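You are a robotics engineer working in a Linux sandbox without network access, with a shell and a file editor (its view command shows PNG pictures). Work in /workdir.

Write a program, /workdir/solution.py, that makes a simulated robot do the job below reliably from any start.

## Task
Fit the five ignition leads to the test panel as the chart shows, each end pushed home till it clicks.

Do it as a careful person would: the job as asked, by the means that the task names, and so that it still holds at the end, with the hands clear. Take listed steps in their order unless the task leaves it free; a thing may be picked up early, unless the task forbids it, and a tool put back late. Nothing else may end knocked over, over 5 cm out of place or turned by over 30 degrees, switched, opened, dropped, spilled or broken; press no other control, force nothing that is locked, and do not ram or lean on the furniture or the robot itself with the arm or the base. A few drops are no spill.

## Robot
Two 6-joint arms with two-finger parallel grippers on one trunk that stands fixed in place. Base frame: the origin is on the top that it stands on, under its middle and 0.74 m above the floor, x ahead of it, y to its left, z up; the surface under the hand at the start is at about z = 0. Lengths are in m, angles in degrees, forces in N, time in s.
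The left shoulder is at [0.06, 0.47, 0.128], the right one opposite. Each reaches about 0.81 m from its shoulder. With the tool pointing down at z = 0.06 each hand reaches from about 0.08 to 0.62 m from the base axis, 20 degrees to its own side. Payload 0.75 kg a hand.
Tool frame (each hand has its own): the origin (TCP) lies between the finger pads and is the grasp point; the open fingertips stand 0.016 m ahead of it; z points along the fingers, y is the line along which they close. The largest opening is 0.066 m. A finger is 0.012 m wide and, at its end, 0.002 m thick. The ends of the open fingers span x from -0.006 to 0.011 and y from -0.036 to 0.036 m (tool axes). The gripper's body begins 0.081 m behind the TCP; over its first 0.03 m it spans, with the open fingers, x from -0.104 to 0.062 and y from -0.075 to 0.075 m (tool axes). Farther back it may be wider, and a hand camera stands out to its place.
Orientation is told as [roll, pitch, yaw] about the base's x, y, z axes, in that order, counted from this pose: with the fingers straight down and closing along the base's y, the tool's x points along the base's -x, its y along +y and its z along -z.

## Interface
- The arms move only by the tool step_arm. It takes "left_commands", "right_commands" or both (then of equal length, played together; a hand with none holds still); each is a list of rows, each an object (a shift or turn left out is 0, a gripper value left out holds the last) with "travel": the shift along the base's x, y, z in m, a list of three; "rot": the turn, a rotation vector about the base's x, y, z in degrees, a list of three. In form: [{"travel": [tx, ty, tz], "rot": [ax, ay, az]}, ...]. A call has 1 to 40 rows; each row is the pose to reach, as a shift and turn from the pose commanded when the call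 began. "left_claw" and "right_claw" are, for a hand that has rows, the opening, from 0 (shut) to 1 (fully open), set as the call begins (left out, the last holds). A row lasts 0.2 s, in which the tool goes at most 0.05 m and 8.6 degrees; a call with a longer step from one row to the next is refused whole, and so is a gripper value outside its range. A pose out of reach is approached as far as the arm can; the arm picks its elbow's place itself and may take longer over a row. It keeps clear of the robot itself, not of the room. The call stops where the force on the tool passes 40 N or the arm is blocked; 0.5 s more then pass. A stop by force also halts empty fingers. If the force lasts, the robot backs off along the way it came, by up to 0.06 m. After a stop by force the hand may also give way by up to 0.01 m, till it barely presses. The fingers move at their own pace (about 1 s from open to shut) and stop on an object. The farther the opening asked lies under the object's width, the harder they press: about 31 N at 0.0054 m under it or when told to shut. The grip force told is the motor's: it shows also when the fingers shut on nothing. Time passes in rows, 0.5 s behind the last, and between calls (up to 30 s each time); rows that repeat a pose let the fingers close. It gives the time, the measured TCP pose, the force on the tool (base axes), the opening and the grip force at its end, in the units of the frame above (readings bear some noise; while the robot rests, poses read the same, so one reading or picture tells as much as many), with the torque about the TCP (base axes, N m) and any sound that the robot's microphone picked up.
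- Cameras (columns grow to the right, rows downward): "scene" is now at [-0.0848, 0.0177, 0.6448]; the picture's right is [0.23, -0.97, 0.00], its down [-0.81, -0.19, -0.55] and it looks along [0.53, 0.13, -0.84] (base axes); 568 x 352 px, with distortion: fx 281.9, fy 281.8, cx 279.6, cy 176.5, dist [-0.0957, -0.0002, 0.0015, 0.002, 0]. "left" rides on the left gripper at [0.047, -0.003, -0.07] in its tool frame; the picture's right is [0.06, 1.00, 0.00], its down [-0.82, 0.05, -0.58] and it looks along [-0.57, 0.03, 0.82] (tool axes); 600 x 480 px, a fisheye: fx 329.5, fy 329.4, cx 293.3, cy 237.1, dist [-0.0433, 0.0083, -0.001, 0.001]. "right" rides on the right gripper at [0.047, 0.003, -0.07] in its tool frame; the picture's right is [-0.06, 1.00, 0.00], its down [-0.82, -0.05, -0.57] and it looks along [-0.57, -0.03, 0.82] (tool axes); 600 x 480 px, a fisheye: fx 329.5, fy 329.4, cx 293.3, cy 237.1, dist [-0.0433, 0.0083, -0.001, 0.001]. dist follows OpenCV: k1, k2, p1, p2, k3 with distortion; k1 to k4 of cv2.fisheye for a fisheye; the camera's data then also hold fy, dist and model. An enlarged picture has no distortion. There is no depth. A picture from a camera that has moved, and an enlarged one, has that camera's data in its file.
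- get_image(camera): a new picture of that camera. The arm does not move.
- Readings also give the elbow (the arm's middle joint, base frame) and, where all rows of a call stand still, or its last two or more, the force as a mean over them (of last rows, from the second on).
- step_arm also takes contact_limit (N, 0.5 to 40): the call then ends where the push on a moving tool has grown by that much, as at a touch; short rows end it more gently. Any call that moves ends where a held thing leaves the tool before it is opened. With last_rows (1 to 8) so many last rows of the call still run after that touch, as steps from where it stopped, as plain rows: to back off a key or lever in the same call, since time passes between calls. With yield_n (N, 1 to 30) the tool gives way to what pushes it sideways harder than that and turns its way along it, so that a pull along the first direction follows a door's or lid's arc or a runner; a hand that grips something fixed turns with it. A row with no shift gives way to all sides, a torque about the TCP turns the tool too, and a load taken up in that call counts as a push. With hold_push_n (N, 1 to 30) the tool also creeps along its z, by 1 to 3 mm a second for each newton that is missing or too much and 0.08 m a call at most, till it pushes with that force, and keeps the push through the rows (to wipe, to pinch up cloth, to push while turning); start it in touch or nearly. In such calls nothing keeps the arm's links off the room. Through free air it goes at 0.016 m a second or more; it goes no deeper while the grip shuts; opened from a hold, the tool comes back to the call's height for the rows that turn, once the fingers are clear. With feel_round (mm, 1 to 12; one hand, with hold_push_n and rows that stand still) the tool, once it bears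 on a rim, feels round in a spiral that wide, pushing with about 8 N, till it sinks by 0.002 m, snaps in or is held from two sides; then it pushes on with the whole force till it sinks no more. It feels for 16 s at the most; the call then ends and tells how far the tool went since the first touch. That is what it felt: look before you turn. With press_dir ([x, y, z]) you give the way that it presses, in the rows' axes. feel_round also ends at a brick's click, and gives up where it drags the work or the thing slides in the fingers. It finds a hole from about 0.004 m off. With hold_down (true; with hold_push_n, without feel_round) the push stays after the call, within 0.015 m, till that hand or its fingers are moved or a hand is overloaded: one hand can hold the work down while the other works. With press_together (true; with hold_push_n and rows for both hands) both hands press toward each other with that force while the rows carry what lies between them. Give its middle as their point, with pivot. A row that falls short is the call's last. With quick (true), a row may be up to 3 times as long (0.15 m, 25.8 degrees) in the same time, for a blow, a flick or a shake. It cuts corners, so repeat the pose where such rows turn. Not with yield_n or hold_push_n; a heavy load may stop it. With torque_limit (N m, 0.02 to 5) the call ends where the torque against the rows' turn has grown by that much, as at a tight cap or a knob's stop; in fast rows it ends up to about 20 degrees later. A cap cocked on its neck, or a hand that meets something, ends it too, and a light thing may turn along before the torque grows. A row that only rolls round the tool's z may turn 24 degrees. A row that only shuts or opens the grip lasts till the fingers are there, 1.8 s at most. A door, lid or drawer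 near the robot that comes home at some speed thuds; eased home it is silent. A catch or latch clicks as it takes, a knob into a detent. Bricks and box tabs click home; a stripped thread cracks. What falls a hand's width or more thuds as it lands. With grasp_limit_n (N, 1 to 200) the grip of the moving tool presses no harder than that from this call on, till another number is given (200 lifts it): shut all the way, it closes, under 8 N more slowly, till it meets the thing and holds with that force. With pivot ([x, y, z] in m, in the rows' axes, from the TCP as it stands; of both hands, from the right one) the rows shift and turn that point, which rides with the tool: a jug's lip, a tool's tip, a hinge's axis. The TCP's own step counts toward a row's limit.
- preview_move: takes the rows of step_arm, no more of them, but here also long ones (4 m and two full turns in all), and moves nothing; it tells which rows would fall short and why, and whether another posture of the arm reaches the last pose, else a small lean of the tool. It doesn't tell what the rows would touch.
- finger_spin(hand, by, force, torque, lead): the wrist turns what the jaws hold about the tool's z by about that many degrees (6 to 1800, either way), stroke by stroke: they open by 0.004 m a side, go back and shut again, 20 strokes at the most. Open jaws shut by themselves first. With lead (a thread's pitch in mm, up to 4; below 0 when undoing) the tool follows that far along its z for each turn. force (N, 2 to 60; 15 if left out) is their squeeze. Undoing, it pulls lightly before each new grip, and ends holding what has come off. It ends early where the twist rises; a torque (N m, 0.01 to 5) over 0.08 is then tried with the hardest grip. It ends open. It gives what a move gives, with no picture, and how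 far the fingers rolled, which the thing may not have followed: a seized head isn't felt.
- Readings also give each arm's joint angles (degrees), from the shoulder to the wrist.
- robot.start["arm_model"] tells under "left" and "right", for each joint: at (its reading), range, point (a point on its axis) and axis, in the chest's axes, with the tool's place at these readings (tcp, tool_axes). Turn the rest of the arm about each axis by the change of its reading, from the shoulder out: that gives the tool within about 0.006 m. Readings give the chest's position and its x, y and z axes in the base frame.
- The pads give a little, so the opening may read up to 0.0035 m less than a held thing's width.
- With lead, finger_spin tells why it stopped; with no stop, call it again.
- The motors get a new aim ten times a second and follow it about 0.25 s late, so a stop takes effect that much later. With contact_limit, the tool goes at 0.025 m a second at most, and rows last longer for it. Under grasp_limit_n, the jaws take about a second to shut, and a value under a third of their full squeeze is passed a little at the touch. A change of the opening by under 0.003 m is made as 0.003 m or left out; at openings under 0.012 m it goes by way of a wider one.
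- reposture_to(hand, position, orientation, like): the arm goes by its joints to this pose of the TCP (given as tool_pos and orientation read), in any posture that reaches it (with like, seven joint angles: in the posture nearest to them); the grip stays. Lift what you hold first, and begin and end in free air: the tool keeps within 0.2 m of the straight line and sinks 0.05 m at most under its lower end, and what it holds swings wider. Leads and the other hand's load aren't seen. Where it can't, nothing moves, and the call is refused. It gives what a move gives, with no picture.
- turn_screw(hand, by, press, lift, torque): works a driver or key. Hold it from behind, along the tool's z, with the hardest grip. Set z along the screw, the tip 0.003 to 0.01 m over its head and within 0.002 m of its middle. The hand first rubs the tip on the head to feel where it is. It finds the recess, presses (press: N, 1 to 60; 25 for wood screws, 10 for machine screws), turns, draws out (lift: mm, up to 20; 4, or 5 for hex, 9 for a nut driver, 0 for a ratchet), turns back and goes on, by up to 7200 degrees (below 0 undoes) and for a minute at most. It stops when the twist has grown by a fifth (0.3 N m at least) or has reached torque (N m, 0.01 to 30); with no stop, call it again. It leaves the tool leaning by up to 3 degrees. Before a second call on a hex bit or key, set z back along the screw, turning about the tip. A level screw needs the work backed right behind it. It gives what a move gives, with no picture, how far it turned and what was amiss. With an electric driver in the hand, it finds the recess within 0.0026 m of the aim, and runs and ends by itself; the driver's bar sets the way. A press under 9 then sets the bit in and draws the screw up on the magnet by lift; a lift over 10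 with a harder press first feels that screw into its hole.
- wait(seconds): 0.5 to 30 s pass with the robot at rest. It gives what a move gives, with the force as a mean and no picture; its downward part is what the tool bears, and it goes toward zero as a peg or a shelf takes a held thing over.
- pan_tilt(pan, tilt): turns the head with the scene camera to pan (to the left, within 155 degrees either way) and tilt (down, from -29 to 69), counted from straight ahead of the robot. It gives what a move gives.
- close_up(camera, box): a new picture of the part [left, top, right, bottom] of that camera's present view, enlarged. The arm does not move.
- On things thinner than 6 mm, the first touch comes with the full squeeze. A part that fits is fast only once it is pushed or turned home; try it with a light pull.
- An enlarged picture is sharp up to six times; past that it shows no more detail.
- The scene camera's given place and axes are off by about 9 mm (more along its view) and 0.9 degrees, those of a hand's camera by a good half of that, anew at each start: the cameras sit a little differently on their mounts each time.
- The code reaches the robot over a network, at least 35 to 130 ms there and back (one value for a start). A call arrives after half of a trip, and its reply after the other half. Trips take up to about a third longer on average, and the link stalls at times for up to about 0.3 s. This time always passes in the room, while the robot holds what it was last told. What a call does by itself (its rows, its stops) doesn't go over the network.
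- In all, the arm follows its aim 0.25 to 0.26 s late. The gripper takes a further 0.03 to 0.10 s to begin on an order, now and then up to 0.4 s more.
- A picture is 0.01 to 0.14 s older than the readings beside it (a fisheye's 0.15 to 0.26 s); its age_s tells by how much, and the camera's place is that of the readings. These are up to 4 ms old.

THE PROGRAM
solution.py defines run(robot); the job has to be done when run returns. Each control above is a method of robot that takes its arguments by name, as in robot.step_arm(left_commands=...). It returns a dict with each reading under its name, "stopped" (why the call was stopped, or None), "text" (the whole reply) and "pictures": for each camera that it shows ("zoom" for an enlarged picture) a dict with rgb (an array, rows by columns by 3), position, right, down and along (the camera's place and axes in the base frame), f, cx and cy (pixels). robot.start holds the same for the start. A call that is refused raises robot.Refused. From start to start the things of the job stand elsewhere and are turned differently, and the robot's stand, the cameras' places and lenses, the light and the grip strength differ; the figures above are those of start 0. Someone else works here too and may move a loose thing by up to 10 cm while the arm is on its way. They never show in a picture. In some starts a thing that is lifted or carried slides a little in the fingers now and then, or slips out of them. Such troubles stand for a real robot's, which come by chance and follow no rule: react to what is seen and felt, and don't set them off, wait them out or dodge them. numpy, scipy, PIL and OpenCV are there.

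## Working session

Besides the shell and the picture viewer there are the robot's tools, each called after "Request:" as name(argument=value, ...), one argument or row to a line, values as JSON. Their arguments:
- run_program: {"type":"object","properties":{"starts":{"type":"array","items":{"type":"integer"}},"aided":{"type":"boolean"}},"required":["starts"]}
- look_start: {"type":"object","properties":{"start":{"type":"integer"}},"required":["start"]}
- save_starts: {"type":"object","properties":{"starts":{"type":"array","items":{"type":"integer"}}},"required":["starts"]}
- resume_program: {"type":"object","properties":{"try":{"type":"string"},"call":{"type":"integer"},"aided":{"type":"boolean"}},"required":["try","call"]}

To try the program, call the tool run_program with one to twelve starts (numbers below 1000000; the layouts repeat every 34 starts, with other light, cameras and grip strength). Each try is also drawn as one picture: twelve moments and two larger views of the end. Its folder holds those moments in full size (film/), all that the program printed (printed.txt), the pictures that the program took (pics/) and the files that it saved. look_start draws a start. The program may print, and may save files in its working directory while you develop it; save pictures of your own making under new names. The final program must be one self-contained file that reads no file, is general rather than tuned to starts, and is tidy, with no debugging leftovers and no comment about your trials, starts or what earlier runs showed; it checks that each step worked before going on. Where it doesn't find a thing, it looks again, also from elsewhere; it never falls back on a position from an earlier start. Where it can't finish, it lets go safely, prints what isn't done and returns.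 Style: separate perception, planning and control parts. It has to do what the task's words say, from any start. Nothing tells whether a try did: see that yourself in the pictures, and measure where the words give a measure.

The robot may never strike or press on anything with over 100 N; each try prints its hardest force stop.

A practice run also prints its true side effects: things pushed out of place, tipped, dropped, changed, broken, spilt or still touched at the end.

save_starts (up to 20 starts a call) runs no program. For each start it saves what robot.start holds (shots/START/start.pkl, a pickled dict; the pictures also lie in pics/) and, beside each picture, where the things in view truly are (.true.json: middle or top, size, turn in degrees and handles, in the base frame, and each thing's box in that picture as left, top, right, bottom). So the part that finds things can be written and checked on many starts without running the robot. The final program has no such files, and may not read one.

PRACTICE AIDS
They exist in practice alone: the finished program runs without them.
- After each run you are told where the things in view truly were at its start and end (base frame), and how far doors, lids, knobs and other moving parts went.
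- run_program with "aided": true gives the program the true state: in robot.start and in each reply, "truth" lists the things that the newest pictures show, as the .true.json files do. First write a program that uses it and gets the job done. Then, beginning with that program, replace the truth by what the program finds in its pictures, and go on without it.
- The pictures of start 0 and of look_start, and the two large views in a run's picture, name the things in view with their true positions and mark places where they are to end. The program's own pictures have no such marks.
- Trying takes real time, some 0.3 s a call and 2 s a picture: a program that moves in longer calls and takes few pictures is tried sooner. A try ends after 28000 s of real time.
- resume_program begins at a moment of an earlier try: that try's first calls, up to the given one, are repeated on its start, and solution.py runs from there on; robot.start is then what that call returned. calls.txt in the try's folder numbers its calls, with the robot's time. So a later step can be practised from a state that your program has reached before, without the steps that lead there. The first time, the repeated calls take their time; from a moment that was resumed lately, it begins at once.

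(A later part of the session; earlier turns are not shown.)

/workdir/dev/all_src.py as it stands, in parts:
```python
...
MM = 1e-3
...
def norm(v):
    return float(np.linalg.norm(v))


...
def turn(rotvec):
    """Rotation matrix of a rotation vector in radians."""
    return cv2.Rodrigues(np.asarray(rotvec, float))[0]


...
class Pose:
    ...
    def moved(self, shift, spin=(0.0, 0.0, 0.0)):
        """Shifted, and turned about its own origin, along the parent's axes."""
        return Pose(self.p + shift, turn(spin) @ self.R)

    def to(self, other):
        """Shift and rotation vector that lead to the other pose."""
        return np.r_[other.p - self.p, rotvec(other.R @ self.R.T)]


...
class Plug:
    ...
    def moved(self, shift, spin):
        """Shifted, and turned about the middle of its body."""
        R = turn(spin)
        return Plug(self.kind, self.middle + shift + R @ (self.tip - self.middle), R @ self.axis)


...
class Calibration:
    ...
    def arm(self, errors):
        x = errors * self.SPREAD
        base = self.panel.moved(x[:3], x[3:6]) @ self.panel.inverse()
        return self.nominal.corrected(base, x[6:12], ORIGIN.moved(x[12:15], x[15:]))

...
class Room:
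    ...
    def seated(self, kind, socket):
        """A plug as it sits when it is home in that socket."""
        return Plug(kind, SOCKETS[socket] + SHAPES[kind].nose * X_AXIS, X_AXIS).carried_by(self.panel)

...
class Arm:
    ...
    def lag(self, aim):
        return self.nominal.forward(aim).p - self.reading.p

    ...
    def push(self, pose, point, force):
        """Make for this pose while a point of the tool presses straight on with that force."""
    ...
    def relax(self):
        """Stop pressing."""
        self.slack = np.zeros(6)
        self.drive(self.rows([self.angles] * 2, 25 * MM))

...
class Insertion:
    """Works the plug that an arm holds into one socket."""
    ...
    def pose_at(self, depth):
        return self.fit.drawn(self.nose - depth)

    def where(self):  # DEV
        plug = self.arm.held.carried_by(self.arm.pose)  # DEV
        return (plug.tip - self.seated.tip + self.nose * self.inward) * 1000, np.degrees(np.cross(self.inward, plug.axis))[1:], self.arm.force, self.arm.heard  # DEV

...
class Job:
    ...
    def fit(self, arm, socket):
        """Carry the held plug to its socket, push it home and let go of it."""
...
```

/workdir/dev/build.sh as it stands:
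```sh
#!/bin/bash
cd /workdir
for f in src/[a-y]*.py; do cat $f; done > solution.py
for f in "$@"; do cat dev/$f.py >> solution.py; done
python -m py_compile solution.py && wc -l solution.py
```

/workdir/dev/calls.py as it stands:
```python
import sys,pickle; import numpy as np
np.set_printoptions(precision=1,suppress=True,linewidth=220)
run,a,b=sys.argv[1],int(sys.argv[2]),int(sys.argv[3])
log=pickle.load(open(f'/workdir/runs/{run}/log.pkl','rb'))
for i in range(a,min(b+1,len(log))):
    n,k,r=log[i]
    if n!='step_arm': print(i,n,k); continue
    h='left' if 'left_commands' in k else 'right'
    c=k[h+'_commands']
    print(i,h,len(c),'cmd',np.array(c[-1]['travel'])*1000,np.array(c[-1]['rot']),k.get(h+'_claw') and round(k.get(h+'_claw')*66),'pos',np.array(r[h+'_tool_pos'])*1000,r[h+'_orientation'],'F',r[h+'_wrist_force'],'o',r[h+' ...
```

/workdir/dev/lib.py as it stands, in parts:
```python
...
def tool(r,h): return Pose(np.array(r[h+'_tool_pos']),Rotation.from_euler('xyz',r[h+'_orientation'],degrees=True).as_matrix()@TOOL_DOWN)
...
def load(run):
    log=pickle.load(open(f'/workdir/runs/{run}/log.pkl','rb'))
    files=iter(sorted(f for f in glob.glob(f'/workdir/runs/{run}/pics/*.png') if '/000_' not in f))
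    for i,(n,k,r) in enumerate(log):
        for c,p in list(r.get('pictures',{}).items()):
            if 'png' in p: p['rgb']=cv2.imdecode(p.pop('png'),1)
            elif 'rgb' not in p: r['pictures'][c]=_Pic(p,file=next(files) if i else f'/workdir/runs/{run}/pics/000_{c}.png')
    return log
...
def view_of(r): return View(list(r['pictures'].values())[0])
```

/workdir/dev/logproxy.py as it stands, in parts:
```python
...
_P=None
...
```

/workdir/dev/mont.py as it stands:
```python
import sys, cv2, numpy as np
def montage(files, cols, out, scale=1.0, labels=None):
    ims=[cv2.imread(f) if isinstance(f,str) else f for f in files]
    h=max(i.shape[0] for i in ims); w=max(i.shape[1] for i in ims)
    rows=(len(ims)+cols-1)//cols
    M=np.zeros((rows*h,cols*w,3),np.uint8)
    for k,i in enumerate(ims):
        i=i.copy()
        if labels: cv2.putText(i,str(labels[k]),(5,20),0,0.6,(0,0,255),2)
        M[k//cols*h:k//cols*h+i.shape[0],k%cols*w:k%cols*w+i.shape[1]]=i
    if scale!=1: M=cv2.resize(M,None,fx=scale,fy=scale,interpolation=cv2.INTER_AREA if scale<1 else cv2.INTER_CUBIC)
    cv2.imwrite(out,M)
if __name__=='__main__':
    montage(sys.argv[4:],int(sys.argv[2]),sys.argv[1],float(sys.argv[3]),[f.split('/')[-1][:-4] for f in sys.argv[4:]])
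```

Request:
run_program(
  starts=[3,9,10,13,25,28],
  aided=true,
)

```text
start 3: the program ran to its end; ended at 572 s after 312 calls; force stops 0; side effects: none; picture: runs/023_start3/film.png
truly, at the start (base frame, m): orange plug lead middle [0.191, 0.006, 0.003]; orange tower plug middle [0.285, 0.085, 0.008], turned -60.0 degrees; spark plug boot middle [0.306, 0.049, 0.009], turned -60.0 degrees; orange plug lead middle [0.235, 0.231, 0.003]; orange tower plug middle [0.357, 0.242, 0.008], turned -95.0 degrees; spark plug boot middle [0.354, 0.2, 0.009], turned -95.0 degrees; orange plug lead middle [0.32, 0.335, 0.003]; orange tower plug middle [0.431, 0.387, 0.008], turned -75.0 degrees; spark plug boot middle [0.442, 0.346, 0.009], turned -75.0 degrees; orange plug lead middle [0.284, -0.43, 0.003]; orange tower plug middle [0.396, -0.378, 0.008], turned -75.0 degrees; spark plug boot middle [0.407, -0.419, 0.009], turned -75.0 degrees; grey coil lead middle [0.153, -0.187, 0.003]; grey tower plug middle [0.274, -0.185, 0.008], turned -99.0 degrees; grey tower plug middle [0.268, -0.227, 0.008], turned -99.0 degrees
truly, at the end (base frame, m): orange plug lead middle [0.222, -0.034, 0.041]; orange tower plug middle [0.323, -0.114, 0.049], turned -92.0 degrees; spark plug boot middle [0.328, 0.043, 0.062], turned -90.0 degrees; orange plug lead middle [0.229, -0.008, 0.057]; orange tower plug middle [0.324, -0.096, 0.088], turned -92.0 degrees; spark plug boot middle [0.327, 0.085, 0.062], turned -89.0 degrees; orange plug lead middle [0.22, -0.066, 0.078]; orange tower plug middle [0.324, -0.135, 0.107], turned -93.0 degrees; spark plug boot middle [0.328, 0.001, 0.062], turned -90.0 degrees; orange plug lead middle [0.217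, -0.094, 0.045]; orange tower plug middle [0.324, -0.154, 0.067], turned -91.0 degrees; spark plug boot middle [0.328, -0.041, 0.062], turned -90.0 degrees; grey coil lead middle [0.213, -0.166, 0.055]; grey tower plug middle [0.324, -0.213, 0.07], turned -90.0 degrees; grey tower plug middle [0.323, -0.125, 0.078], turned -89.0 degrees; short shaft middle [0.27, -0.767, 0.046], turned -90.0 degrees
All five leads are fitted.
real 845 s, in calls 799 s, cpu 45 s

start 9: the program ran to its end; ended at 615 s after 319 calls; force stops 0; side effects: none; picture: runs/023_start9/film.png
truly, at the start (base frame, m): orange plug lead middle [0.125, 0.073, 0.003]; orange tower plug middle [0.247, 0.07, 0.008], turned -101.0 degrees; spark plug boot middle [0.239, 0.029, 0.009], turned -101.0 degrees; orange plug lead middle [0.249, 0.21, 0.003]; orange tower plug middle [0.372, 0.2, 0.008], turned -104.0 degrees; spark plug boot middle [0.361, 0.159, 0.009], turned -104.0 degrees; orange plug lead middle [0.333, 0.344, 0.003]; orange tower plug middle [0.447, 0.299, 0.008], turned -121.0 degrees; spark plug boot middle [0.426, 0.263, 0.009], turned -121.0 degrees; orange plug lead middle [0.293, -0.413, 0.003]; orange tower plug middle [0.412, -0.387, 0.008], turned -87.0 degrees; spark plug boot middle [0.414, -0.429, 0.009], turned -87.0 degrees; grey coil lead middle [0.123, -0.226, 0.003]; grey tower plug middle [0.243, -0.212, 0.008], turned -93.0 degrees; grey tower plug middle [0.241, -0.254, 0.008], turned -93.0 degrees
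truly, at the end (base frame, m): orange plug lead middle [0.224, -0.034, 0.038]; orange tower plug middle [0.324, -0.114, 0.049], turned -92.0 degrees; spark plug boot middle [0.328, 0.043, 0.062], turned -89.0 degrees; orange plug lead middle [0.229, -0.007, 0.057]; orange tower plug middle [0.324, -0.095, 0.088], turned -93.0 degrees; spark plug boot middle [0.328, 0.085, 0.062], turned -89.0 degrees; orange plug lead middle [0.219, -0.066, 0.079]; orange tower plug middle [0.324, -0.135, 0.107], turned -93.0 degrees; spark plug boot middle [0.327, 0.001, 0.062], turned -89.0 degrees; orange plug lead middle [0.217, -0.094, 0.047]; orange tower plug middle [0.324, -0.154, 0.067], turned -90.0 degrees; spark plug boot middle [0.328, -0.041, 0.062], turned -89.0 degrees; grey coil lead middle [0.213, -0.164, 0.054]; grey tower plug middle [0.323, -0.213, 0.07], turned -91.0 degrees; grey tower plug middle [0.324, -0.125, 0.078], turned -89.0 degrees; short shaft middle [0.27, -0.767, 0.046], turned -90.0 degrees
All five leads are fitted.
real 879 s, in calls 832 s, cpu 46 s

start 10: the program ran to its end; ended at 385 s after 194 calls; force stops 0; side effects: none; picture: runs/023_start10/film.png
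truly, at the start (base frame, m): orange plug lead middle [0.254, 0.138, 0.003]; orange tower plug middle [0.377, 0.144, 0.008], turned -97.0 degrees; spark plug boot middle [0.372, 0.102, 0.009], turned -97.0 degrees; orange plug lead middle [0.424, 0.308, 0.003]; orange tower plug middle [0.548, 0.308, 0.008], turned -107.0 degrees; spark plug boot middle [0.536, 0.268, 0.009], turned -107.0 degrees; orange plug lead middle [0.347, 0.425, 0.003]; orange tower plug middle [0.46, 0.375, 0.008], turned -124.0 degrees; spark plug boot middle [0.436, 0.34, 0.009], turned -124.0 degrees; orange plug lead middle [0.449, -0.262, 0.012]; orange tower plug middle [0.538, -0.345, 0.007], turned -142.0 degrees; spark plug boot middle [0.55, -0.308, 0.009], turned -124.0 degrees; grey coil lead middle [0.28, -0.197, 0.003]; grey tower plug middle [0.394, -0.237, 0.008], turned -118.0 degrees; grey tower plug middle [0.373, -0.275, 0.008], turned -120.0 degrees
truly, at the end (base frame, m): orange plug lead middle [0.32, -0.034, 0.043]; orange tower plug middle [0.424, -0.114, 0.049], turned -92.0 degrees; spark plug boot middle [0.427, 0.043, 0.062], turned -89.0 degrees; orange plug lead middle [0.424, 0.308, 0.003]; orange tower plug middle [0.548, 0.308, 0.008], turned -107.0 degrees; spark plug boot middle [0.536, 0.268, 0.009], turned -107.0 degrees; orange plug lead middle [0.347, 0.425, 0.003]; orange tower plug middle [0.46, 0.375, 0.008], turned -124.0 degrees; spark plug boot middle [0.436, 0.34, 0.009], turned -124.0 degrees; orange plug lead middle [0.274, -0.23, 0.009]; orange tower plug middle [0.351, -0.324, 0.007], turned -154.0 degrees; spark plug boot middle [0.347, -0.311, 0.024], turned -145.0 degrees; grey coil lead middle [0.28, -0.197, 0.003]; grey tower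 plug middle [0.394, -0.237, 0.008], turned -118.0 degrees; grey tower plug middle [0.373, -0.275, 0.008], turned -120.0 degrees; ball bearing middle [0.245, -0.735, 0.007], turned -90.0 degrees
Trying socket green again: the plug is no longer where it was seen
Trying socket green again: the plug is no longer where it was seen
Trying socket green again: the plug is no longer where it was seen
Trying socket green again: the plug is no longer where it was seen
Trying socket green again: the plug is no longer where it was seen
Trying socket green again: the plug is no longer where it was seen
Trying socket green again: the plug is no longer where it was seen
Trying socket green again: the plug is no longer where it was seen
Trying socket green again: the plug is no longer where it was seen
Giving up: socket green could not be fitted in 10 tries
Not done: no plug in green, 4, coil, middle, 1, white, 3, yellow.
real 492 s, in calls 449 s, cpu 42 s

start 13: the program ran to its end; ended at 578 s after 307 calls; force stops 0; side effects: none; picture: runs/023_start13/film.png
truly, at the start (base frame, m): orange plug lead middle [0.253, 0.232, 0.003]; orange tower plug middle [0.37, 0.187, 0.008], turned -120.0 degrees; spark plug boot middle [0.342, 0.153, 0.009], turned -118.0 degrees; orange plug lead middle [0.202, 0.26, 0.007]; orange tower plug middle [0.32, 0.304, 0.008], turned -80.0 degrees; spark plug boot middle [0.325, 0.236, 0.009], turned -89.0 degrees; orange plug lead middle [0.316, 0.42, 0.003]; orange tower plug middle [0.425, 0.364, 0.008], turned -127.0 degrees; spark plug boot middle [0.4, 0.33, 0.009], turned -127.0 degrees; orange plug lead middle [0.36, -0.443, 0.003]; orange tower plug middle [0.467, -0.382, 0.008], turned -70.0 degrees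; spark plug boot middle [0.481, -0.421, 0.009], turned -70.0 degrees; grey coil lead middle [0.121, -0.133, 0.003]; grey tower plug middle [0.23, -0.184, 0.008], turned -125.0 degrees; grey tower plug middle [0.206, -0.219, 0.008], turned -125.0 degrees
truly, at the end (base frame, m): orange plug lead middle [0.223, -0.034, 0.038]; orange tower plug middle [0.324, -0.114, 0.049], turned -92.0 degrees; spark plug boot middle [0.328, 0.043, 0.062], turned -89.0 degrees; orange plug lead middle [0.229, -0.008, 0.056]; orange tower plug middle [0.324, -0.096, 0.088], turned -92.0 degrees; spark plug boot middle [0.328, 0.085, 0.062], turned -89.0 degrees; orange plug lead middle [0.219, -0.068, 0.077]; orange tower plug middle [0.324, -0.135, 0.107], turned -93.0 degrees; spark plug boot middle [0.328, 0.001, 0.062], turned -89.0 degrees; orange plug lead middle [0.216, -0.094, 0.046]; orange tower plug middle [0.323, -0.154, 0.067], turned -91.0 degrees; spark plug boot middle [0.328, -0.041, 0.062], turned -90.0 degrees; grey coil lead middle [0.212, -0.164, 0.055]; grey tower plug middle [0.322, -0.213, 0.07], turned -90.0 degrees; grey tower plug middle [0.323, -0.125, 0.078], turned -90.0 degrees; short shaft middle [0.27, -0.767, 0.046], turned -90.0 degrees
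All five leads are fitted.
real 867 s, in calls 823 s, cpu 42 s

start 25: the program ran to its end; ended at 734 s after 329 calls; force stops 2, the hardest at 51 N; side effects: none; picture: runs/023_start25/film.png
truly, at the start (base frame, m): orange plug lead middle [0.459, 0.369, 0.01]; orange tower plug middle [0.581, 0.346, 0.008], turned -126.0 degrees; spark plug boot middle [0.557, 0.312, 0.009], turned -126.0 degrees; orange plug lead middle [0.372, 0.348, 0.003]; orange tower plug middle [0.453, 0.439, 0.008], turned -51.0 degrees; spark plug boot middle [0.48, 0.406, 0.009], turned -52.0 degrees; orange plug lead middle [0.303, 0.492, 0.003]; orange tower plug middle [0.421, 0.528, 0.008], turned -83.0 degrees; spark plug boot middle [0.426, 0.486, 0.009], turned -83.0 degrees; orange plug lead middle [0.353, -0.288, 0.003]; orange tower plug middle [0.472, -0.257, 0.008], turned -85.0 degrees; spark plug boot middle [0.475, -0.299, 0.009], turned -85.0 degrees; grey coil lead middle [0.296, -0.017, 0.003]; grey tower plug middle [0.417, -0.012, 0.008], turned -98.0 degrees; grey tower plug middle [0.411, -0.054, 0.008], turned -98.0 degrees; short shaft middle [0.37, -0.617, 0.046], turned -90.0 degrees
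truly, at the end (base frame, m): orange plug lead middle [0.443, 0.314, 0.005]; orange tower plug middle [0.566, 0.333, 0.008], turned -106.0 degrees; spark plug boot middle [0.555, 0.305, 0.009], turned -99.0 degrees; orange plug lead middle [0.323, 0.115, 0.041]; orange tower plug middle [0.424, 0.036, 0.049], turned -91.0 degrees; spark plug boot middle [0.428, 0.193, 0.062], turned -90.0 degrees; orange plug lead middle [0.303, 0.492, 0.003]; orange tower plug middle [0.421, 0.528, 0.008], turned -83.0 degrees; spark plug boot middle [0.426, 0.486, 0.009], turned -83.0 degrees; orange plug lead middle [0.312, 0.052, 0.048]; orange tower plug middle [0.423, -0.004, 0.067], turned -90.0 degrees; spark plug boot middle [0.421, 0.107, 0.062], turned -87.0 degrees; grey coil lead middle [0.296, -0.016, 0.003]; grey tower plug middle [0.417, -0.012, 0.008], turned -98.0 degrees; grey tower plug middle [0.411, -0.054, 0.008], turned -98.0 degrees; ball bearing middle [0.245, -0.585, 0.007], turned -90.0 degrees
Letting go where the hand is: the right arm was stopped in row 5 (right hand): the force on the tool passed its limit at 51 N (the readings are from after the stop); the commanded pose is now the measured one
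Trying socket 4 again: the right arm was stopped in row 3 (right hand): the force on the tool passed its limit at 44 N (the readings are from after the stop); the commanded pose is now the measured one
Trying socket 4 again: the plug is no longer where it was seen
Trying socket 4 again: the plug is no longer where it was seen
Trying socket 4 again: the plug is no longer where it was seen
Trying socket 4 again: the plug is no longer where it was seen
Trying socket 4 again: the plug is no longer where it was seen
Trying socket 4 again: the plug for socket 4 cannot be gripped where it lies
Trying socket 4 again: the plug for socket 4 cannot be gripped where it lies
Trying socket 4 again: the plug for socket 4 cannot be gripped where it lies
Trying socket 4 again: the plug is no longer where it was seen
Giving up: socket 4 could not be fitted in 10 tries
Not done: no plug in 4, coil, middle, 1, white, 3, yellow.
real 896 s, in calls 785 s, cpu 109 s

start 28: the program ran to its end; ended at 634 s after 334 calls; force stops 0; side effects: none; picture: runs/023_start28/film.png
truly, at the start (base frame, m): orange plug lead middle [0.256, 0.241, 0.003]; orange tower plug middle [0.367, 0.196, 0.008], turned -124.0 degrees; spark plug boot middle [0.35, 0.159, 0.009], turned -122.0 degrees; orange plug lead middle [0.335, 0.232, 0.013]; orange tower plug middle [0.434, 0.298, 0.008], turned -63.0 degrees; spark plug boot middle [0.453, 0.261, 0.009], turned -61.0 degrees; orange plug lead middle [0.201, 0.349, 0.003]; orange tower plug middle [0.299, 0.419, 0.008], turned -64.0 degrees; spark plug boot middle [0.32, 0.384, 0.009], turned -66.0 degrees; orange plug lead middle [0.233, -0.312, 0.006]; orange tower plug middle [0.343, -0.362, 0.01], turned -125.0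 degrees; spark plug boot middle [0.322, -0.401, 0.008], turned -127.0 degrees; grey coil lead middle [0.326, -0.319, 0.003]; grey tower plug middle [0.447, -0.302, 0.008], turned -94.0 degrees; grey tower plug middle [0.443, -0.354, 0.008], turned -94.0 degrees
truly, at the end (base frame, m): orange plug lead middle [0.222, -0.034, 0.043]; orange tower plug middle [0.323, -0.114, 0.049], turned -92.0 degrees; spark plug boot middle [0.327, 0.043, 0.062], turned -89.0 degrees; orange plug lead middle [0.233, -0.008, 0.059]; orange tower plug middle [0.324, -0.095, 0.088], turned -92.0 degrees; spark plug boot middle [0.328, 0.085, 0.062], turned -89.0 degrees; orange plug lead middle [0.22, -0.067, 0.079]; orange tower plug middle [0.324, -0.135, 0.107], turned -92.0 degrees; spark plug boot middle [0.328, 0.001, 0.062], turned -89.0 degrees; orange plug lead middle [0.217, -0.094, 0.046]; orange tower plug middle [0.324, -0.154, 0.067], turned -90.0 degrees; spark plug boot middle [0.328, -0.041, 0.062], turned -90.0 degrees; grey coil lead middle [0.217, -0.159, 0.047]; grey tower plug middle [0.323, -0.125, 0.078], turned -89.0 degrees; grey tower plug middle [0.323, -0.212, 0.07], turned -92.0 degrees; short shaft middle [0.27, -0.767, 0.046], turned -90.0 degrees
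Trying socket coil again: the plug is no longer where it was seen
Trying socket coil again: the right arm has no clear way
All five leads are fitted.
real 957 s, in calls 904 s, cpu 50 s
```

```bash
cd /workdir && for s in 10 25 28; do echo == $s; grep -vE "rating|wiggle|push|  set|off |sighted|mount" runs/023_start$s/notes.txt | cut -c1-130 | awk '/right (orange|boot|grey)/{f=1} f' | head -$([ $s = 25 ] && echo 42 || echo 24); done
```

```text
== 10
[116] right boot 4 [ 151.9 -202.4    8.5] -33 SHIFT 7.0
[118]   lying [-6.1  4.7  3. ] 0 [ 540.1 -307.1   11.5]
[120]   lying [-0.1 -0.1 -0.1] 0 [ 540.  -307.2   11.3]
[120]   grip 0 30 0.044 0.027 [10.  -6.7  0.1] 2.0
[122]   down [-0.1  0.4  3.2] [-0.9 -1.4  6.1]
[125]   held 0.0156 [-0.4  2.7  3.6] [ 0.   1.7 -0.9]
[133] survey 0 8 plugs [2, 2, 11, 4] []
[133] right boot 4 [ -48.3 -216.8    8.5] -49  0.9
[137] SETBACK the plug is no longer where it was seen
[140] survey 0 8 plugs [28, 2, 11, 4] []
[140] right boot 4 [ -48.7 -217.5    8.5] -50  5.0
[144] SETBACK the plug is no longer where it was seen
[147] survey 0 8 plugs [2, 2, 11, 4] []
[147] right boot 4 [ -48.6 -217.1    8.5] -50  9.0
[151] SETBACK the plug is no longer where it was seen
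[154] survey 0 8 plugs [2, 2, 11, 4] []
[154] right orange green [ -66.6 -220.4    7.5] -56  10.1
[158] SETBACK the plug is no longer where it was seen
[161] survey 0 8 plugs [2, 2, 11, 4] []
[161] right boot 4 [ -48.5 -217.5    8.5] -50 SHIFT 12.0
[165] SETBACK the plug is no longer where it was seen
[168] survey 0 8 plugs [2, 2, 11, 4] []
[168] right orange green [ -66.6 -220.2    7.5] -56  14.1
[172] SETBACK the plug is no longer where it was seen
== 25
[82] right orange green [  67.  -280.8    7.5] 4  0.0
[84]   lying [-3.  -0.8  1.9] 1 [ 467.8 -253.2    9.4]
[84]   grip 26 0 0.031 0.025 [12.  1. -0.] 0.0
[86]   down [0.  0.3 0.6] [-3.5 -1.6 10.1]
[89]   held 0.0136 [ 0.7 -0.6  0.1] [ 0.5 -0.   0.9]
[92]   held 0.0133 [-0.3  0.1 -1.8] [-0.  -2.9 -0.1]
[92]   fit green 0 0.0 0 0
[107] survey 0 6 plugs [4, 2, 3] [27.]
[107] right boot 4 [ -64.9 -193.1    8.5] -52  0.5
[109]   lying [-3.4  1.9  0.6] 0 [ 338.1 -130.5    9.1]
[109]   grip 33 0 0.044 0.027 [ 7.4 -9.5 -0.1] 0.54
[111]   down [-0.1 -0.7  1.3] [-1.   0.6  4.7]
[114]   held 0.0149 [0.7 0.4 0.8] [-0.3 -0.  -0.4]
[117]   held 0.0149 [-0.1 -0.3 -0.1] [ 0.2 -0.3  0.3]
[117]   no sighting None
[117]   fit 4 30 0.36 0 0
[138]    pull 0 [17.9  0.5 -1.2] [-0.4  0.4] [ 6.9 11.5  1. ] 
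[139]    pull 3 [18.1 -0.1 -1.1] [-0.4  0.1] [ 9.6 10.4 -1.3] 
[140]    pull 6 [18.3 -0.7 -1.1] [-0.4  0.1] [13.2 10.2 -1.4] 
[141]    pull 9 [18.2 -1.  -1.2] [-0.2  0.1] [14.7  6.8  0.6] 
[143]    pull 12 [17.9 -1.3 -1.3] [-0.  0.] [18.2  6.7  0.2] 
[145]    pull 15 [17.6  0.  -1.2] [-0.2  0.1] [19.7  6.2  0.1] 
[147]    pull 15 [17.6  0.2 -1.3] [-0.4  0.2] [22.9 10.7 -0. ] 
[152] SETBACK the right arm was stopped in row 3 (right hand): the force on the tool passed its limit at 44 N (the readings are fr
[156] survey 0 6 plugs [2, 3, 5] []
[160] survey 1 9 plugs [4, 2, 3, 28] [0.]
[165] survey 2 6 plugs [2, 3, 3] []
[170] survey 3 7 plugs [2, 2, 28] [0.]
[170] left boot 4 [ 79.3 383.4   8.5] 170 SHIFT 11.8
[175] SETBACK the plug is no longer where it was seen
[181] survey 0 6 plugs [2, 2, 5] []
[185] survey 1 10 plugs [4, 2, 2, 28] [0.]
[190] survey 2 6 plugs [2, 2, 3] []
[195] survey 3 7 plugs [2, 2, 28] [0.]
[195] left boot 4 [ 83.2 387.6   8.5] 167  8.8
[200] SETBACK the plug is no longer where it was seen
[205] survey 0 6 plugs [2, 2, 5] []
[209] survey 1 13 plugs [4, 2, 2, 28] [0.]
[214] survey 2 8 plugs [2, 2, 3, 23] [0.7]
[219] survey 3 7 plugs [2, 2, 28] [0.]
[219] right boot 4 [ 196.1 -362.3    8.5] -101 SHIFT 6.2
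[223] SETBACK the plug is no longer where it was seen
== 28
[90] right orange green [  35.9 -253.     7.5] -34  1.4
[92]   lying [-3.3  3.6  5.8] 0 [ 328.8 -352.8   13.3]
[92]   grip 26 0 0.034 0.029 [ 9.9 -6.8 -0.7] 0.67
[94]   down [ 0.1  0.9 -1.4] [1.2 0.9 2.3]
[97]   held 0.0137 [-0.6 -0.3  0.3] [0.2 0.9 0.5]
[100]   held 0.0137 [-0.1 -0.1 -0. ] [ 0.1 -0.2  0.1]
[100]   fit green 0 0.0 0 0
[113] survey 0 7 plugs [2, 2, 10, 3] [28.]
[113] right boot 4 [ -30.4 -248.9    8.5] -45  1.0
[115]   lying [-6.   5.5  5.3] 3 [ 254.7 -334.2   13.8]
[117]   lying [-0.3  0.1  0.3] 0 [ 254.4 -334.2   14.1]
[117]   grip 26 0 0.047 0.027 [ 8.8 -8.  -1.4] 0.24
[119]   down [-0.7  0.5 -1.5] [-0.3 -0.6  0.7]
[122]   held 0.0144 [-2.4 -0.6 -4.9] [ 0.3 -3.   0.6]
[125]   held 0.0144 [-0.2 -0.1  0.2] [ 0.  -0.3  0.1]
[125]   fit 4 0 0.0 0 0
[142] survey 0 6 plugs [2, 2, 9] []
[142] right grey coil [ 142.1 -179.4    7.5] -3 SHIFT 6.4
[144]   lying [-2.2 -0.3  4.2] -1 [ 431.6 -296.9   11.7]
[144]   grip 0 15 0.031 0.025 [-15.   0.  -0.] 1.4
[146]   down [-0.4 -0.2  1.5] [-1.2 -1.8 14.8]
[149]   held 0.0129 [ 0.4  0.3 -0.3] [0.  0.1 0.4]
[157] survey 0 5 plugs [2, 2] []
[157] right grey coil [-144.  -375.6    7.5] 101 SHIFT 6.2
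```

```bash
cd /workdir && sed -n '/\[117\]   fit 4/,/\[138\]/p' runs/023_start25/notes.txt | cut -c1-130; python dev/calls.py 023_start25 147 152 | cut -c1-170; python - <<'E'
import sys; sys.path.insert(0,'/workdir/dev')
from lib import *
ims=[];lab=[]
for run,idx in (('023_start10',(118,135,156)),('023_start25',(114,117,155))):
    log=load(run)
    for i in idx:
        if log[i][2].get('pictures'): ims.append(view_of(log[i][2]).rgb[:,:,::-1].copy()); lab.append(i)
montage(ims,3,'view/m1.png',0.75,lab)
E
```

```text
[117]   fit 4 30 0.36 0 0
[119]    set [-3.9 -0.5  0.6] [ 0.2 -0.1] [ -3.8 -10.1  -0.5] 
[120]    wiggle 4 [ 1.9  0.4 -0.7] [ 0.  -0.1] [ -9.3 -10.    2.3] 
[121]    wiggle 7 [ 8.1 -0.4  0.6] [-0.6  0. ] [-5.   2.8  0.7] 
[123]    push 10 [14.8  0.3  0.3] [-0.7  0.2] [-13.7  -7.2   1.1] 
[125]    push 10 [15.8  1.1 -0.1] [-0.1 -0.2] [-20.2 -16.5   3.5] 
[127]    push 14 [16.4  1.7 -0.3] [-0.1 -0.1] [-23.9 -15.8   2.8] 
[129]    push 18 [17.1  0.3 -0.5] [-0.2 -0.1] [-25.5 -13.4   4. ] 
[131]    push 22 [17.2  0.6 -0.8] [ 0.1 -0. ] [-23.4  -5.9  -0.5] 
[133]    push 26 [17.8  0.6 -0.9] [-0.3  0.3] [-2.7 -9.5 -1.7] 
[135]    push 30 [17.9  0.9 -1.1] [-0.2  0.4] [ -3.7 -10.1  -2.2] 
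[138]    pull 0 [17.9  0.5 -1.2] [-0.4  0.4] [ 6.9 11.5  1. ] 
147 right 8 cmd [-27.8  12.5  -1.9] [0.2 0.7 2.4] None pos [415.6  98.5  66.5] [32.0, -28.6, -19.2] F [2.7, 7.3, 4.3] o 0.0146  stopped in row 4 (right hand): the arm was
148 right 2 cmd [0. 0. 0.] [0. 0. 0.] None pos [415.6  98.6  66.5] [32.1, -28.6, -19.2] F [2.8, 5.9, 4.2] o 0.0146  
149 right 3 cmd [-40.1  -0.1   6.7] [ 0.5 -0.1 -0.1] None pos [412.1  93.7  71.2] [33.2, -30.1, -19.6] F [-2.2, -5.8, -2.2] o 0.0151  stopped in row 3 (right hand): the f
150 right 2 cmd [0. 0. 0.] [0. 0. 0.] None pos [412.   93.8  71.2] [33.2, -30.1, -19.5] F [-1.5, -4.7, -2.1] o 0.0149  
151 right 23 cmd [ -91.8 -263.8  -23.5] [-29.6   6.5 -25.7] None pos [407.7  90.9  75.6] [27.9, -29.6, -16.4] F [0.0, 1.1, -0.6] o 0.015  stopped in row 5 (right hand): t
152 right 1 cmd [0. 0. 0.] [0. 0. 0.] 30 pos [407.6  90.2  75.8] [27.8, -29.3, -16.7] F [-3.7, -7.0, -0.9] o 0.0299  
```

View /workdir/view/m1.png

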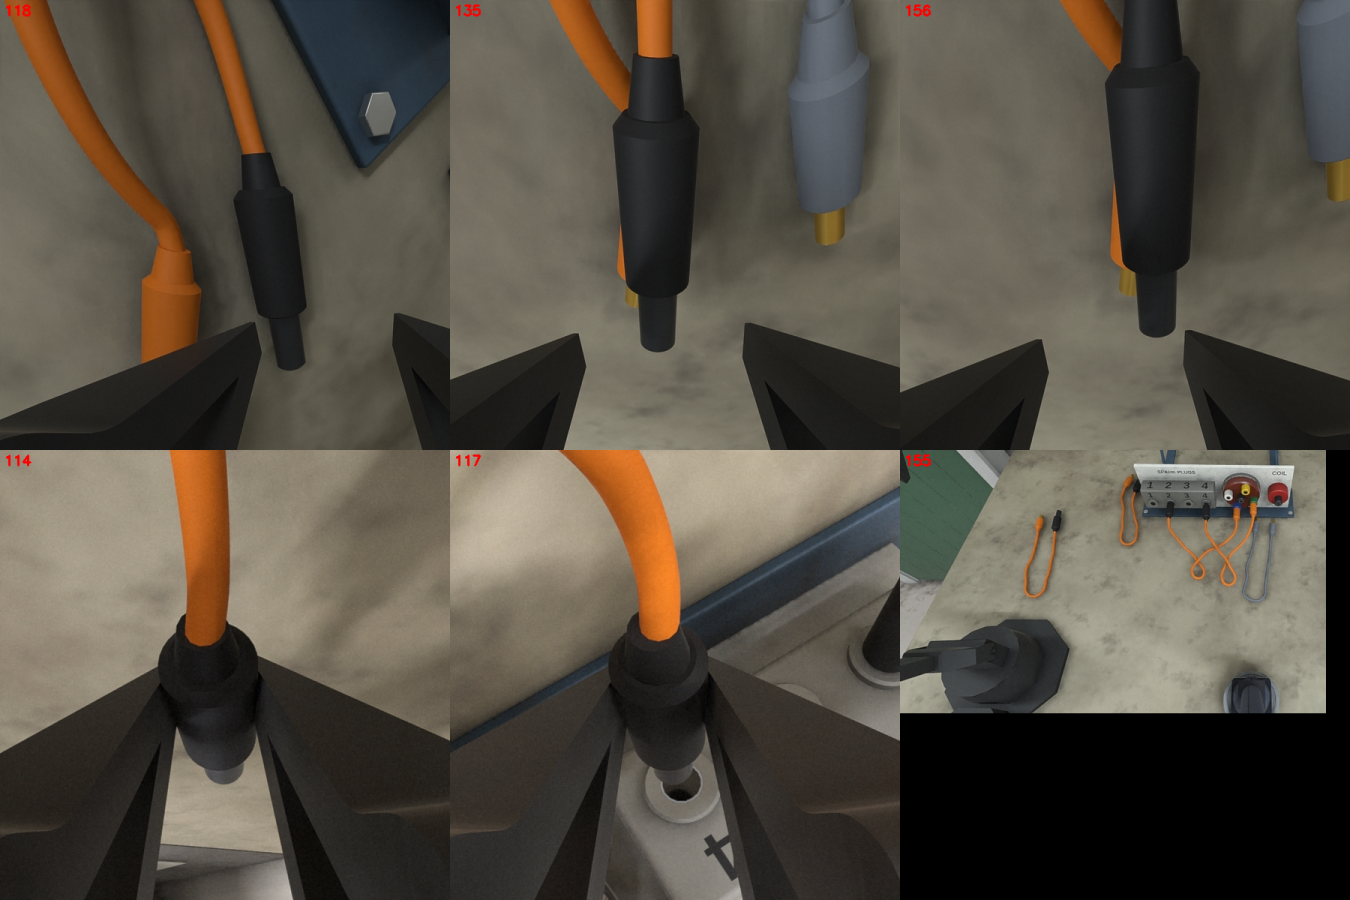

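```bash
cd /workdir && cat > dev/fits.py <<'E'
import sys,glob,re,os
for f in sorted(g for a in sys.argv[1:] for g in glob.glob(f'/workdir/runs/{a}*/notes.txt')):
    out=[];cur=None
    for l in open(f):
        w=l.split()
        if len(w)<2: continue
        if w[1]=='fit': cur=[w[2][:2]+('*' if nosight else ''),0,0,None]; out.append(cur)
        if w[1]=='held': nosight=False
        if w[1]=='no': nosight=True
        if w[1]=='wiggle': cur[1]+=1
        if w[1]=='push':
            cur[2]=int(w[2])
            if 'snap' in l: cur[3]=float(re.findall(r'-?\d+\.?\d*',l.split('[')[2])[0])
    print(os.path.basename(os.path.dirname(f)),' '.join('%s:w%d,%dN,%s'%(c[0],c[1],c[2],'%.0f'%c[3] if c[3] is not None else 'X') for c in out))
E
python dev/fits.py 022 023; python dev/calls.py 023_start25 118 137 | cut -c1-190
```

```text
022_start0 2:w1,18N,23 bl*:w3,14N,14 gr:w1,10N,14 4:w1,18N,22 co:w2,10N,14 mi:w1,18N,14 1:w1,14N,23 wh:w1,10N,14 3:w1,26N,22 ye:w2,22N,14
022_start16 2:w1,18N,22 bl:w2,18N,14 gr:w1,10N,14 4*:w1,18N,22 co:w1,14N,13 mi:w1,14N,14 1:w1,18N,23 wh:w1,14N,14 3:w1,18N,22 ye:w2,22N,13
022_start3 
022_start7 2*:w1,18N,22 bl*:w3,14N,13 gr:w1,14N,14 4:w2,18N,23 co:w1,14N,15 mi*:w2,14N,13 1*:w1,18N,23 wh*:w2,14N,13 3*:w1,22N,22 ye*:w2,14N,13
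023_start10 2:w1,22N,22 bl:w2,30N,X bl:w2,18N,14
023_start13 2*:w1,22N,23 bl:w3,14N,13 gr:w1,10N,13 4:w1,18N,24 co:w1,10N,13 mi:w1,14N,14 1:w1,18N,23 wh:w1,14N,14 3:w1,18N,22 ye:w2,22N,14
023_start25 2:w1,18N,23 bl*:w2,10N,14 gr:w1,14N,14 4*:w2,30N,X
023_start28 2:w1,18N,22 bl:w2,26N,13 gr:w1,14N,15 4:w1,22N,24 co:w1,10N,14 mi:w1,10N,14 1:w1,18N,23 wh:w2,22N,14 3:w1,22N,23 ye:w1,14N,14
023_start3 2*:w1,18N,23 bl:w2,10N,13 gr:w1,10N,15 4:w1,18N,25 co:w2,14N,14 mi:w1,10N,14 1:w1,18N,22 wh:w1,14N,14 3:w1,22N,23 ye:w1,14N,14
023_start9 2:w1,18N,23 bl:w1,22N,14 gr:w1,14N,14 4:w1,22N,23 co:w1,10N,14 mi:w1,10N,14 1:w1,18N,24 wh:w1,18N,14 3:w1,18N,22 ye:w1,10N,14
118 right 4 cmd [ 9.1  1.1 -1.2] [-0.2  0.6 -0. ] None pos [387.   99.2  67. ] [31.9, -28.2, -19.4] F [-4.3, -9.8, 0.5] o 0.0149  
119 right 4 cmd [ 8.1 -0.6  1. ] [ 0.1 -0.1  0. ] None pos [394.7  97.8  69.4] [31.9, -28.2, -19.5] F [-3.8, -10.1, -0.5] o 0.0149  
120 right 17 cmd [ 27.  -11.    1.4] [ 0.1 -0.6 -1.6] None pos [400.4  98.8  67.8] [32.2, -28.2, -19.6] F [-10.6, -10.8, 1.7] o 0.0147  
121 right 14 cmd [ 16.  -10.5   0.9] [-0.3 -0.3 -1.5] None pos [406.4  97.9  68.5] [32.3, -28.8, -19.5] F [-6.3, -1.5, 1.1] o 0.0147  
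122 right 5 cmd [21.2 -9.9  1.1] [-0.1 -0.3 -1.3] None pos [412.6  98.5  68.1] [32.0, -29.0, -19.2] F [-12.1, -7.4, -0.5] o 0.0147  
123 right 8 cmd [ 1.1 -0.7  0.1] [-0.  -0.  -0.1] None pos [412.9  98.6  68. ] [32.1, -28.9, -19.2] F [-13.4, -3.6, 0.9] o 0.0147  
124 right 5 cmd [ 5.   0.5 -0.3] [-0.   0.1  0.2] None pos [413.8  99.6  68.1] [32.1, -28.2, -19.6] F [-21.7, -16.3, 3.9] o 0.0147  
125 right 8 cmd [ 1.5 -1.1  0.1] [-0.  -0.  -0.1] None pos [413.9  99.6  68. ] [32.1, -28.2, -19.6] F [-20.2, -15.7, 3.2] o 0.0147  
126 right 5 cmd [ 0.1  0.6 -0.1] [0.  0.  0.1] None pos [414.   99.8  68. ] [32.0, -28.1, -19.6] F [-21.4, -18.3, 4.4] o 0.0147  
127 right 8 cmd [ 20.3 -15.2   1.9] [-0.2 -0.6 -1.9] None pos [414.4 100.2  67.8] [31.8, -28.3, -19.4] F [-24.2, -17.1, 2.6] o 0.0147  
128 right 5 cmd [-19.1  15.9  -1.2] [0.5 0.4 2.1] None pos [414.5  99.9  67.7] [31.9, -28.2, -19.5] F [-22.4, -20.8, 4.7] o 0.0147  
129 right 9 cmd [ 38.6 -30.4   3.4] [-0.5 -1.1 -3.8] None pos [415.1  98.8  67.5] [32.1, -28.3, -19.5] F [-3.2, -8.3, -3.0] o 0.0147  stopped in row 4 (right hand): the arm was blocked; the 
130 right 7 cmd [ 55.9 -34.2   0.7] [-0.8 -1.  -4.7] None pos [414.8 100.4  67.6] [31.5, -28.1, -19.2] F [-17.6, -14.0, 0.0] o 0.0147  
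131 right 9 cmd [ 56.5 -45.6   5.4] [-0.6 -1.6 -5.5] None pos [415.2  99.1  67.5] [31.5, -28.1, -19.2] F [-3.7, -10.0, -1.6] o 0.0147  stopped in row 4 (right hand): the arm was blocked; the
132 right 7 cmd [ 56.4 -33.5   1.3] [-0.1 -1.5 -4.5] None pos [414.9 100.5  67. ] [31.7, -28.2, -19.1] F [-18.2, -8.3, 8.9] o 0.0147  
133 right 10 cmd [ 74.  -62.5   7. ] [-0.9 -2.1 -7.3] None pos [415.8  98.9  67. ] [31.6, -28.5, -18.9] F [-2.7, -9.5, -1.7] o 0.0147  stopped in row 4 (right hand): the arm was blocked; the
134 right 7 cmd [ 56.4 -34.7   1.2] [-0.3 -0.9 -5.1] None pos [415.4 100.4  66.9] [31.2, -28.2, -18.7] F [-14.8, -7.5, 1.9] o 0.0147  
135 right 11 cmd [ 91.  -79.3   9.1] [-1.1 -2.7 -9.1] None pos [415.9  99.1  67. ] [31.2, -28.5, -18.6] F [-3.7, -10.1, -2.2] o 0.0147  stopped in row 4 (right hand): the arm was blocked; th
136 right 2 cmd [0. 0. 0.] [0. 0. 0.] None pos [415.9  99.   67.1] [31.1, -28.3, -18.5] F [-3.6, -9.6, -1.9] o 0.0147  
137 right 2 cmd [-0.  -0.1  0.1] [-0.   0.2  0.1] None pos [415.9  99.   67.1] [31.1, -28.3, -18.5] F [-3.4, -9.6, -1.7] o 0.0147  
```

```bash
cd /workdir && python - <<'E'
import pickle,glob,numpy as np
np.set_printoptions(precision=1,suppress=True,linewidth=200)
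log=pickle.load(open('runs/023_start25/log.pkl','rb'))
for i in (127,129):
    k=log[i][1]; print({a:b for a,b in k.items() if 'commands' not in a},[round(np.linalg.norm(c['travel'])*1000) for c in k['right_commands']], log[i][2]['clock']-log[i-1][2]['clock']); print(log[i][2]['text'][:420].replace('\n',' | '))
for run in sorted(glob.glob('runs/01[4-9]*')+glob.glob('runs/020*')):
    try: log=pickle.load(open(run+'/log.pkl','rb'))
    except Exception: continue
    for i,(n,k,r) in enumerate(log):
        if 'hold_push_n' in k and i>0 and run[5:8] in ('019','020'):
            h='left' if 'left_commands' in k else 'right'
            print(run[5:],i,len(k[h+'_commands']),round(np.linalg.norm(k[h+'_commands'][-1]['travel'])*1000),round(k['hold_push_n'],1),np.array(k.get('press_dir',0)),r[h+'_wrist_force'],round(r['clock']-log[i-1][2]['clock'],1),r.get('heard',''),(r['stopped'] or '')[:55])
E
```

```text
{'hold_push_n': 11.077786576642984, 'press_dir': [0.7916151917993205, -0.6066866828712808, 0.07264060117569919]} [25, 25, 25, 25, 25, 25, 25, 25] 2.1999999999999886
clock: 233.7 | left_tool_pos: [0.239, 0.4686, 0.3453] | left_orientation: [-5.1, -0.8, -1.1] | left_wrist_force: [0.5, 0.0, -2.0] | left_mean force: [1.08, -0.4, -1.11] | left_ft_torque: [0.08, 0.03, 0.05] | left_opening: 0.0197 | left_finger_force: 0.0 | left_joint angles: [-5.4, -29.3, 0.0, 94.6, 5.7, 114.4, -4.2] | left_elbow: [-0.0351, 0.4608, 0.4192] | right_tool_pos: [0.4144, 0.1002, 0.0678] | right_orientation: [31.8, -28.3, -19.4]
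{'hold_push_n': 14.510494457030063, 'press_dir': [0.8064683126585543, -0.5802907617528192, 0.11345260024343631]} [25, 49, 49, 49, 49, 49, 49, 49, 49] 1.3000000000000114
clock: 236.5 | left_tool_pos: [0.239, 0.4686, 0.3453] | left_orientation: [-5.1, -0.8, -1.1] | left_wrist_force: [-0.5, 0.4, 0.2] | left_mean force: [1.53, 0.4, -0.76] | left_ft_torque: [0.01, -0.04, -0.01] | left_opening: 0.0197 | left_finger_force: 0.1 | left_joint angles: [-5.4, -29.3, 0.0, 94.6, 5.7, 114.4, -4.2] | left_elbow: [-0.0351, 0.4608, 0.4192] | right_tool_pos: [0.4151, 0.0988, 0.0675] | right_orientation: [32.1, -28.3, -19.5
020_start4 4 15 0 17.3 [0.8 0.6 0.2] [1.0, -0.3, 0.7] 3.5  stopped in row 15 (left hand): the arm was blocked; the
020_start4 5 15 0 20.0 [0.8 0.6 0.2] [-0.5, -0.6, -1.7] 3.6  stopped in row 15 (left hand): the arm was blocked; the
020_start4 6 15 0 22.6 [0.8 0.6 0.2] [-0.6, -0.7, -2.6] 3.5  stopped in row 15 (left hand): the arm was blocked; the
020_start4 7 15 0 25.0 [0.7 0.7 0.2] [2.2, -2.3, -3.2] 3.4  stopped in row 15 (left hand): the arm was blocked; the
020_start4 12 5 19 17.3 [0.8 0.6 0.2] [0.7, -0.1, -1.1] 1.6  stopped in row 5 (left hand): the arm was blocked; the 
020_start4 13 5 12 20.0 [0.8 0.6 0.2] [-10.2, -8.8, 1.5] 1.7  
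020_start4 14 5 13 22.6 [0.8 0.6 0.2] [0.8, 1.1, -1.1] 1.6  stopped in row 5 (left hand): the arm was blocked; the 
020_start4 15 5 13 25.0 [0.7 0.7 0.2] [-7.0, -12.1, -0.7] 1.6  
```

```bash
cd /workdir && cat > dev/b1.py <<'E'
import sys; sys.path.insert(0,'/workdir/dev')
from lib import *
rows=[]
for run in sorted(glob.glob('/workdir/runs/023*')):
    log=pickle.load(open(run+'/log.pkl','rb'))
    cmd={}
    for i,(n,k,r) in enumerate(log):
        if n!='step_arm': continue
        h='left' if 'left_commands' in k else 'right'
        if h not in cmd: cmd[h]=tool(log[0][2],h)
        P=[cmd[h].moved(np.array(c['travel']),np.radians(c['rot'])) for c in k[h+'_commands']]
        t=tool(r,h); lag=[norm(p.p-t.p)*1000 for p in P]; ang=[np.degrees(norm(t.to(p)[3:])) for p in P]
        if 'hold_push_n' in k and not r.get('heard'):
            row=int(r['stopped'].split()[3]) if r['stopped'] else 0
            rows.append((round(lag[-1]),round(ang[-1],1),round(k['hold_push_n']),row,[round(l) for l in lag[:4]],round(r['clock']-log[i-1][2]['clock'],1)))
        cmd[h]=t if r['stopped'] else P[-1]
for r in sorted(rows)[::2]: print(*r)
E
python dev/b1.py
```

```text
23 0.7 14 0 [23, 23, 23, 23] 2.3
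55 4.3 8 0 [55, 55, 55, 55] 2.2
60 5.1 5 0 [60, 60, 60, 60] 2.1
63 5.0 8 0 [63, 63, 63, 63] 2.2
63 5.5 9 0 [63, 63, 63, 63] 2.2
64 4.8 7 0 [64, 64, 64, 64] 2.2
64 5.8 15 0 [64, 64, 64, 64] 2.2
66 4.8 12 0 [66, 66, 66, 66] 2.2
66 5.1 8 0 [66, 66, 66, 66] 2.3
67 5.5 9 0 [67, 67, 67, 67] 2.1
68 6.4 15 0 [68, 68, 68, 68] 2.2
69 5.4 9 0 [69, 69, 69, 69] 2.1
71 6.8 14 0 [71, 71, 71, 71] 2.2
74 4.9 9 0 [74, 74, 74, 74] 2.2
77 6.4 13 0 [77, 77, 77, 77] 2.2
78 6.0 11 0 [78, 78, 78, 78] 2.2
80 7.0 18 3 [80, 80, 80, 80] 1.2
83 6.2 15 0 [83, 83, 83, 83] 2.2
86 6.4 12 0 [86, 86, 86, 86] 2.3
87 6.7 13 0 [87, 87, 87, 87] 2.1
94 4.6 8 0 [94, 94, 94, 94] 2.2
95 7.2 14 4 [95, 95, 95, 95] 1.2
100 7.2 12 5 [100, 100, 100, 100] 1.5
106 8.5 15 4 [85, 106, 106, 106] 1.2
112 8.7 15 4 [88, 112, 112, 112] 1.3
118 9.4 15 4 [91, 118, 118, 118] 1.2
136 10.7 18 3 [100, 136, 136, 136] 1.1
140 11.1 15 4 [102, 140, 140, 140] 1.2
162 12.6 20 4 [97, 129, 162, 162] 1.2
187 14.8 20 4 [96, 126, 157, 187] 1.2
```

```bash
cd /workdir && cp -r src dev/src023 && cat > dev/resume.py <<'E'


import glob as _glob
class _Pic(dict):
    def __missing__(s,k):
        if k=='rgb': return np.ascontiguousarray(cv2.imread(s['file'])[:,:,::-1])
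        raise KeyError(k)
class _Switch(BaseException): pass
class _Resumed:
    """replays a logged run up to a call, then goes on with the robot"""
    def __init__(s,robot,run,stop):
        s._r=robot; s.Refused=robot.Refused; s.i=0; s.stop=stop
        s.log=_pickle.load(open(f'/workdir/runs/{run}/log.pkl','rb'))
        files=iter(sorted(f for f in _glob.glob(f'/workdir/runs/{run}/pics/*.png') if '/000_' not in f))
        for i,(n,k,r) in enumerate(s.log[:stop+1]):
            for c,p in list(r.get('pictures',{}).items()):
                r['pictures'][c]=_Pic(p,file=next(files) if i else f'/workdir/runs/{run}/pics/000_{c}.png')
        s.start=s.log[0][2]
    def __getattr__(s,name):
        def f(**k):
            if s.i>=s.stop: return getattr(s._r,name)(**k)
            s.i+=1; n,kk,r=s.log[s.i]
            assert n==name,('diverged',s.i,n,name)
            return r
        return f
_run2=run
def run(robot): _run2(_Resumed(robot,*RESUME))
E
cat > dev/x1.py <<'E'
RESUME=('023_start25',125)
_old=Insertion.push_home
def _push_home(self):
    if len(_P.log)<120: return _old(self)
    for force in (10,10):
        before=self.depth; lead=np.clip(self.nose+MM-before,MM,3.5*MM)
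        self.arm.push(self.pose_at(before+lead),self.tip,force*self.inward)
    print(len(_P.log)-1,*self.where())
    up=self.fit.up; side=self.fit.pose.R[:,1]
    for force,a,b in [(18,1.5,0),(18,-1.5,0),(18,0,1.5),(18,0,-1.5),(18,3,0),(18,-3,0),(18,0,3),(18,0,-3)]:
        pose=self.pose_at(self.depth+3.5*MM)
        pivot=self.seated.tip-self.nose*self.inward*0.6
        spin=np.radians(a*up+b*side)
        pose=Pose(pivot+turn(spin)@(pose.p-pivot),turn(spin)@pose.R)
        self.arm.push(pose,self.tip,force*self.inward)
        print(force,a,b,*self.where())
        if self.clicked: break
    self.arm.relax()
    raise _Switch()
Insertion.push_home=_push_home
_run3=run
def run(robot):
    try: _run3(robot)
    except _Switch: pass
E
dev/build.sh logproxy resume x1; sed -n 124,128p runs/023_start25/calls.txt | cut -c1-100
```

```text
2071 solution.py
124 227.8 s step_arm
125 230.0 s step_arm
126 231.5 s step_arm
127 233.7 s step_arm
128 235.2 s step_arm
```

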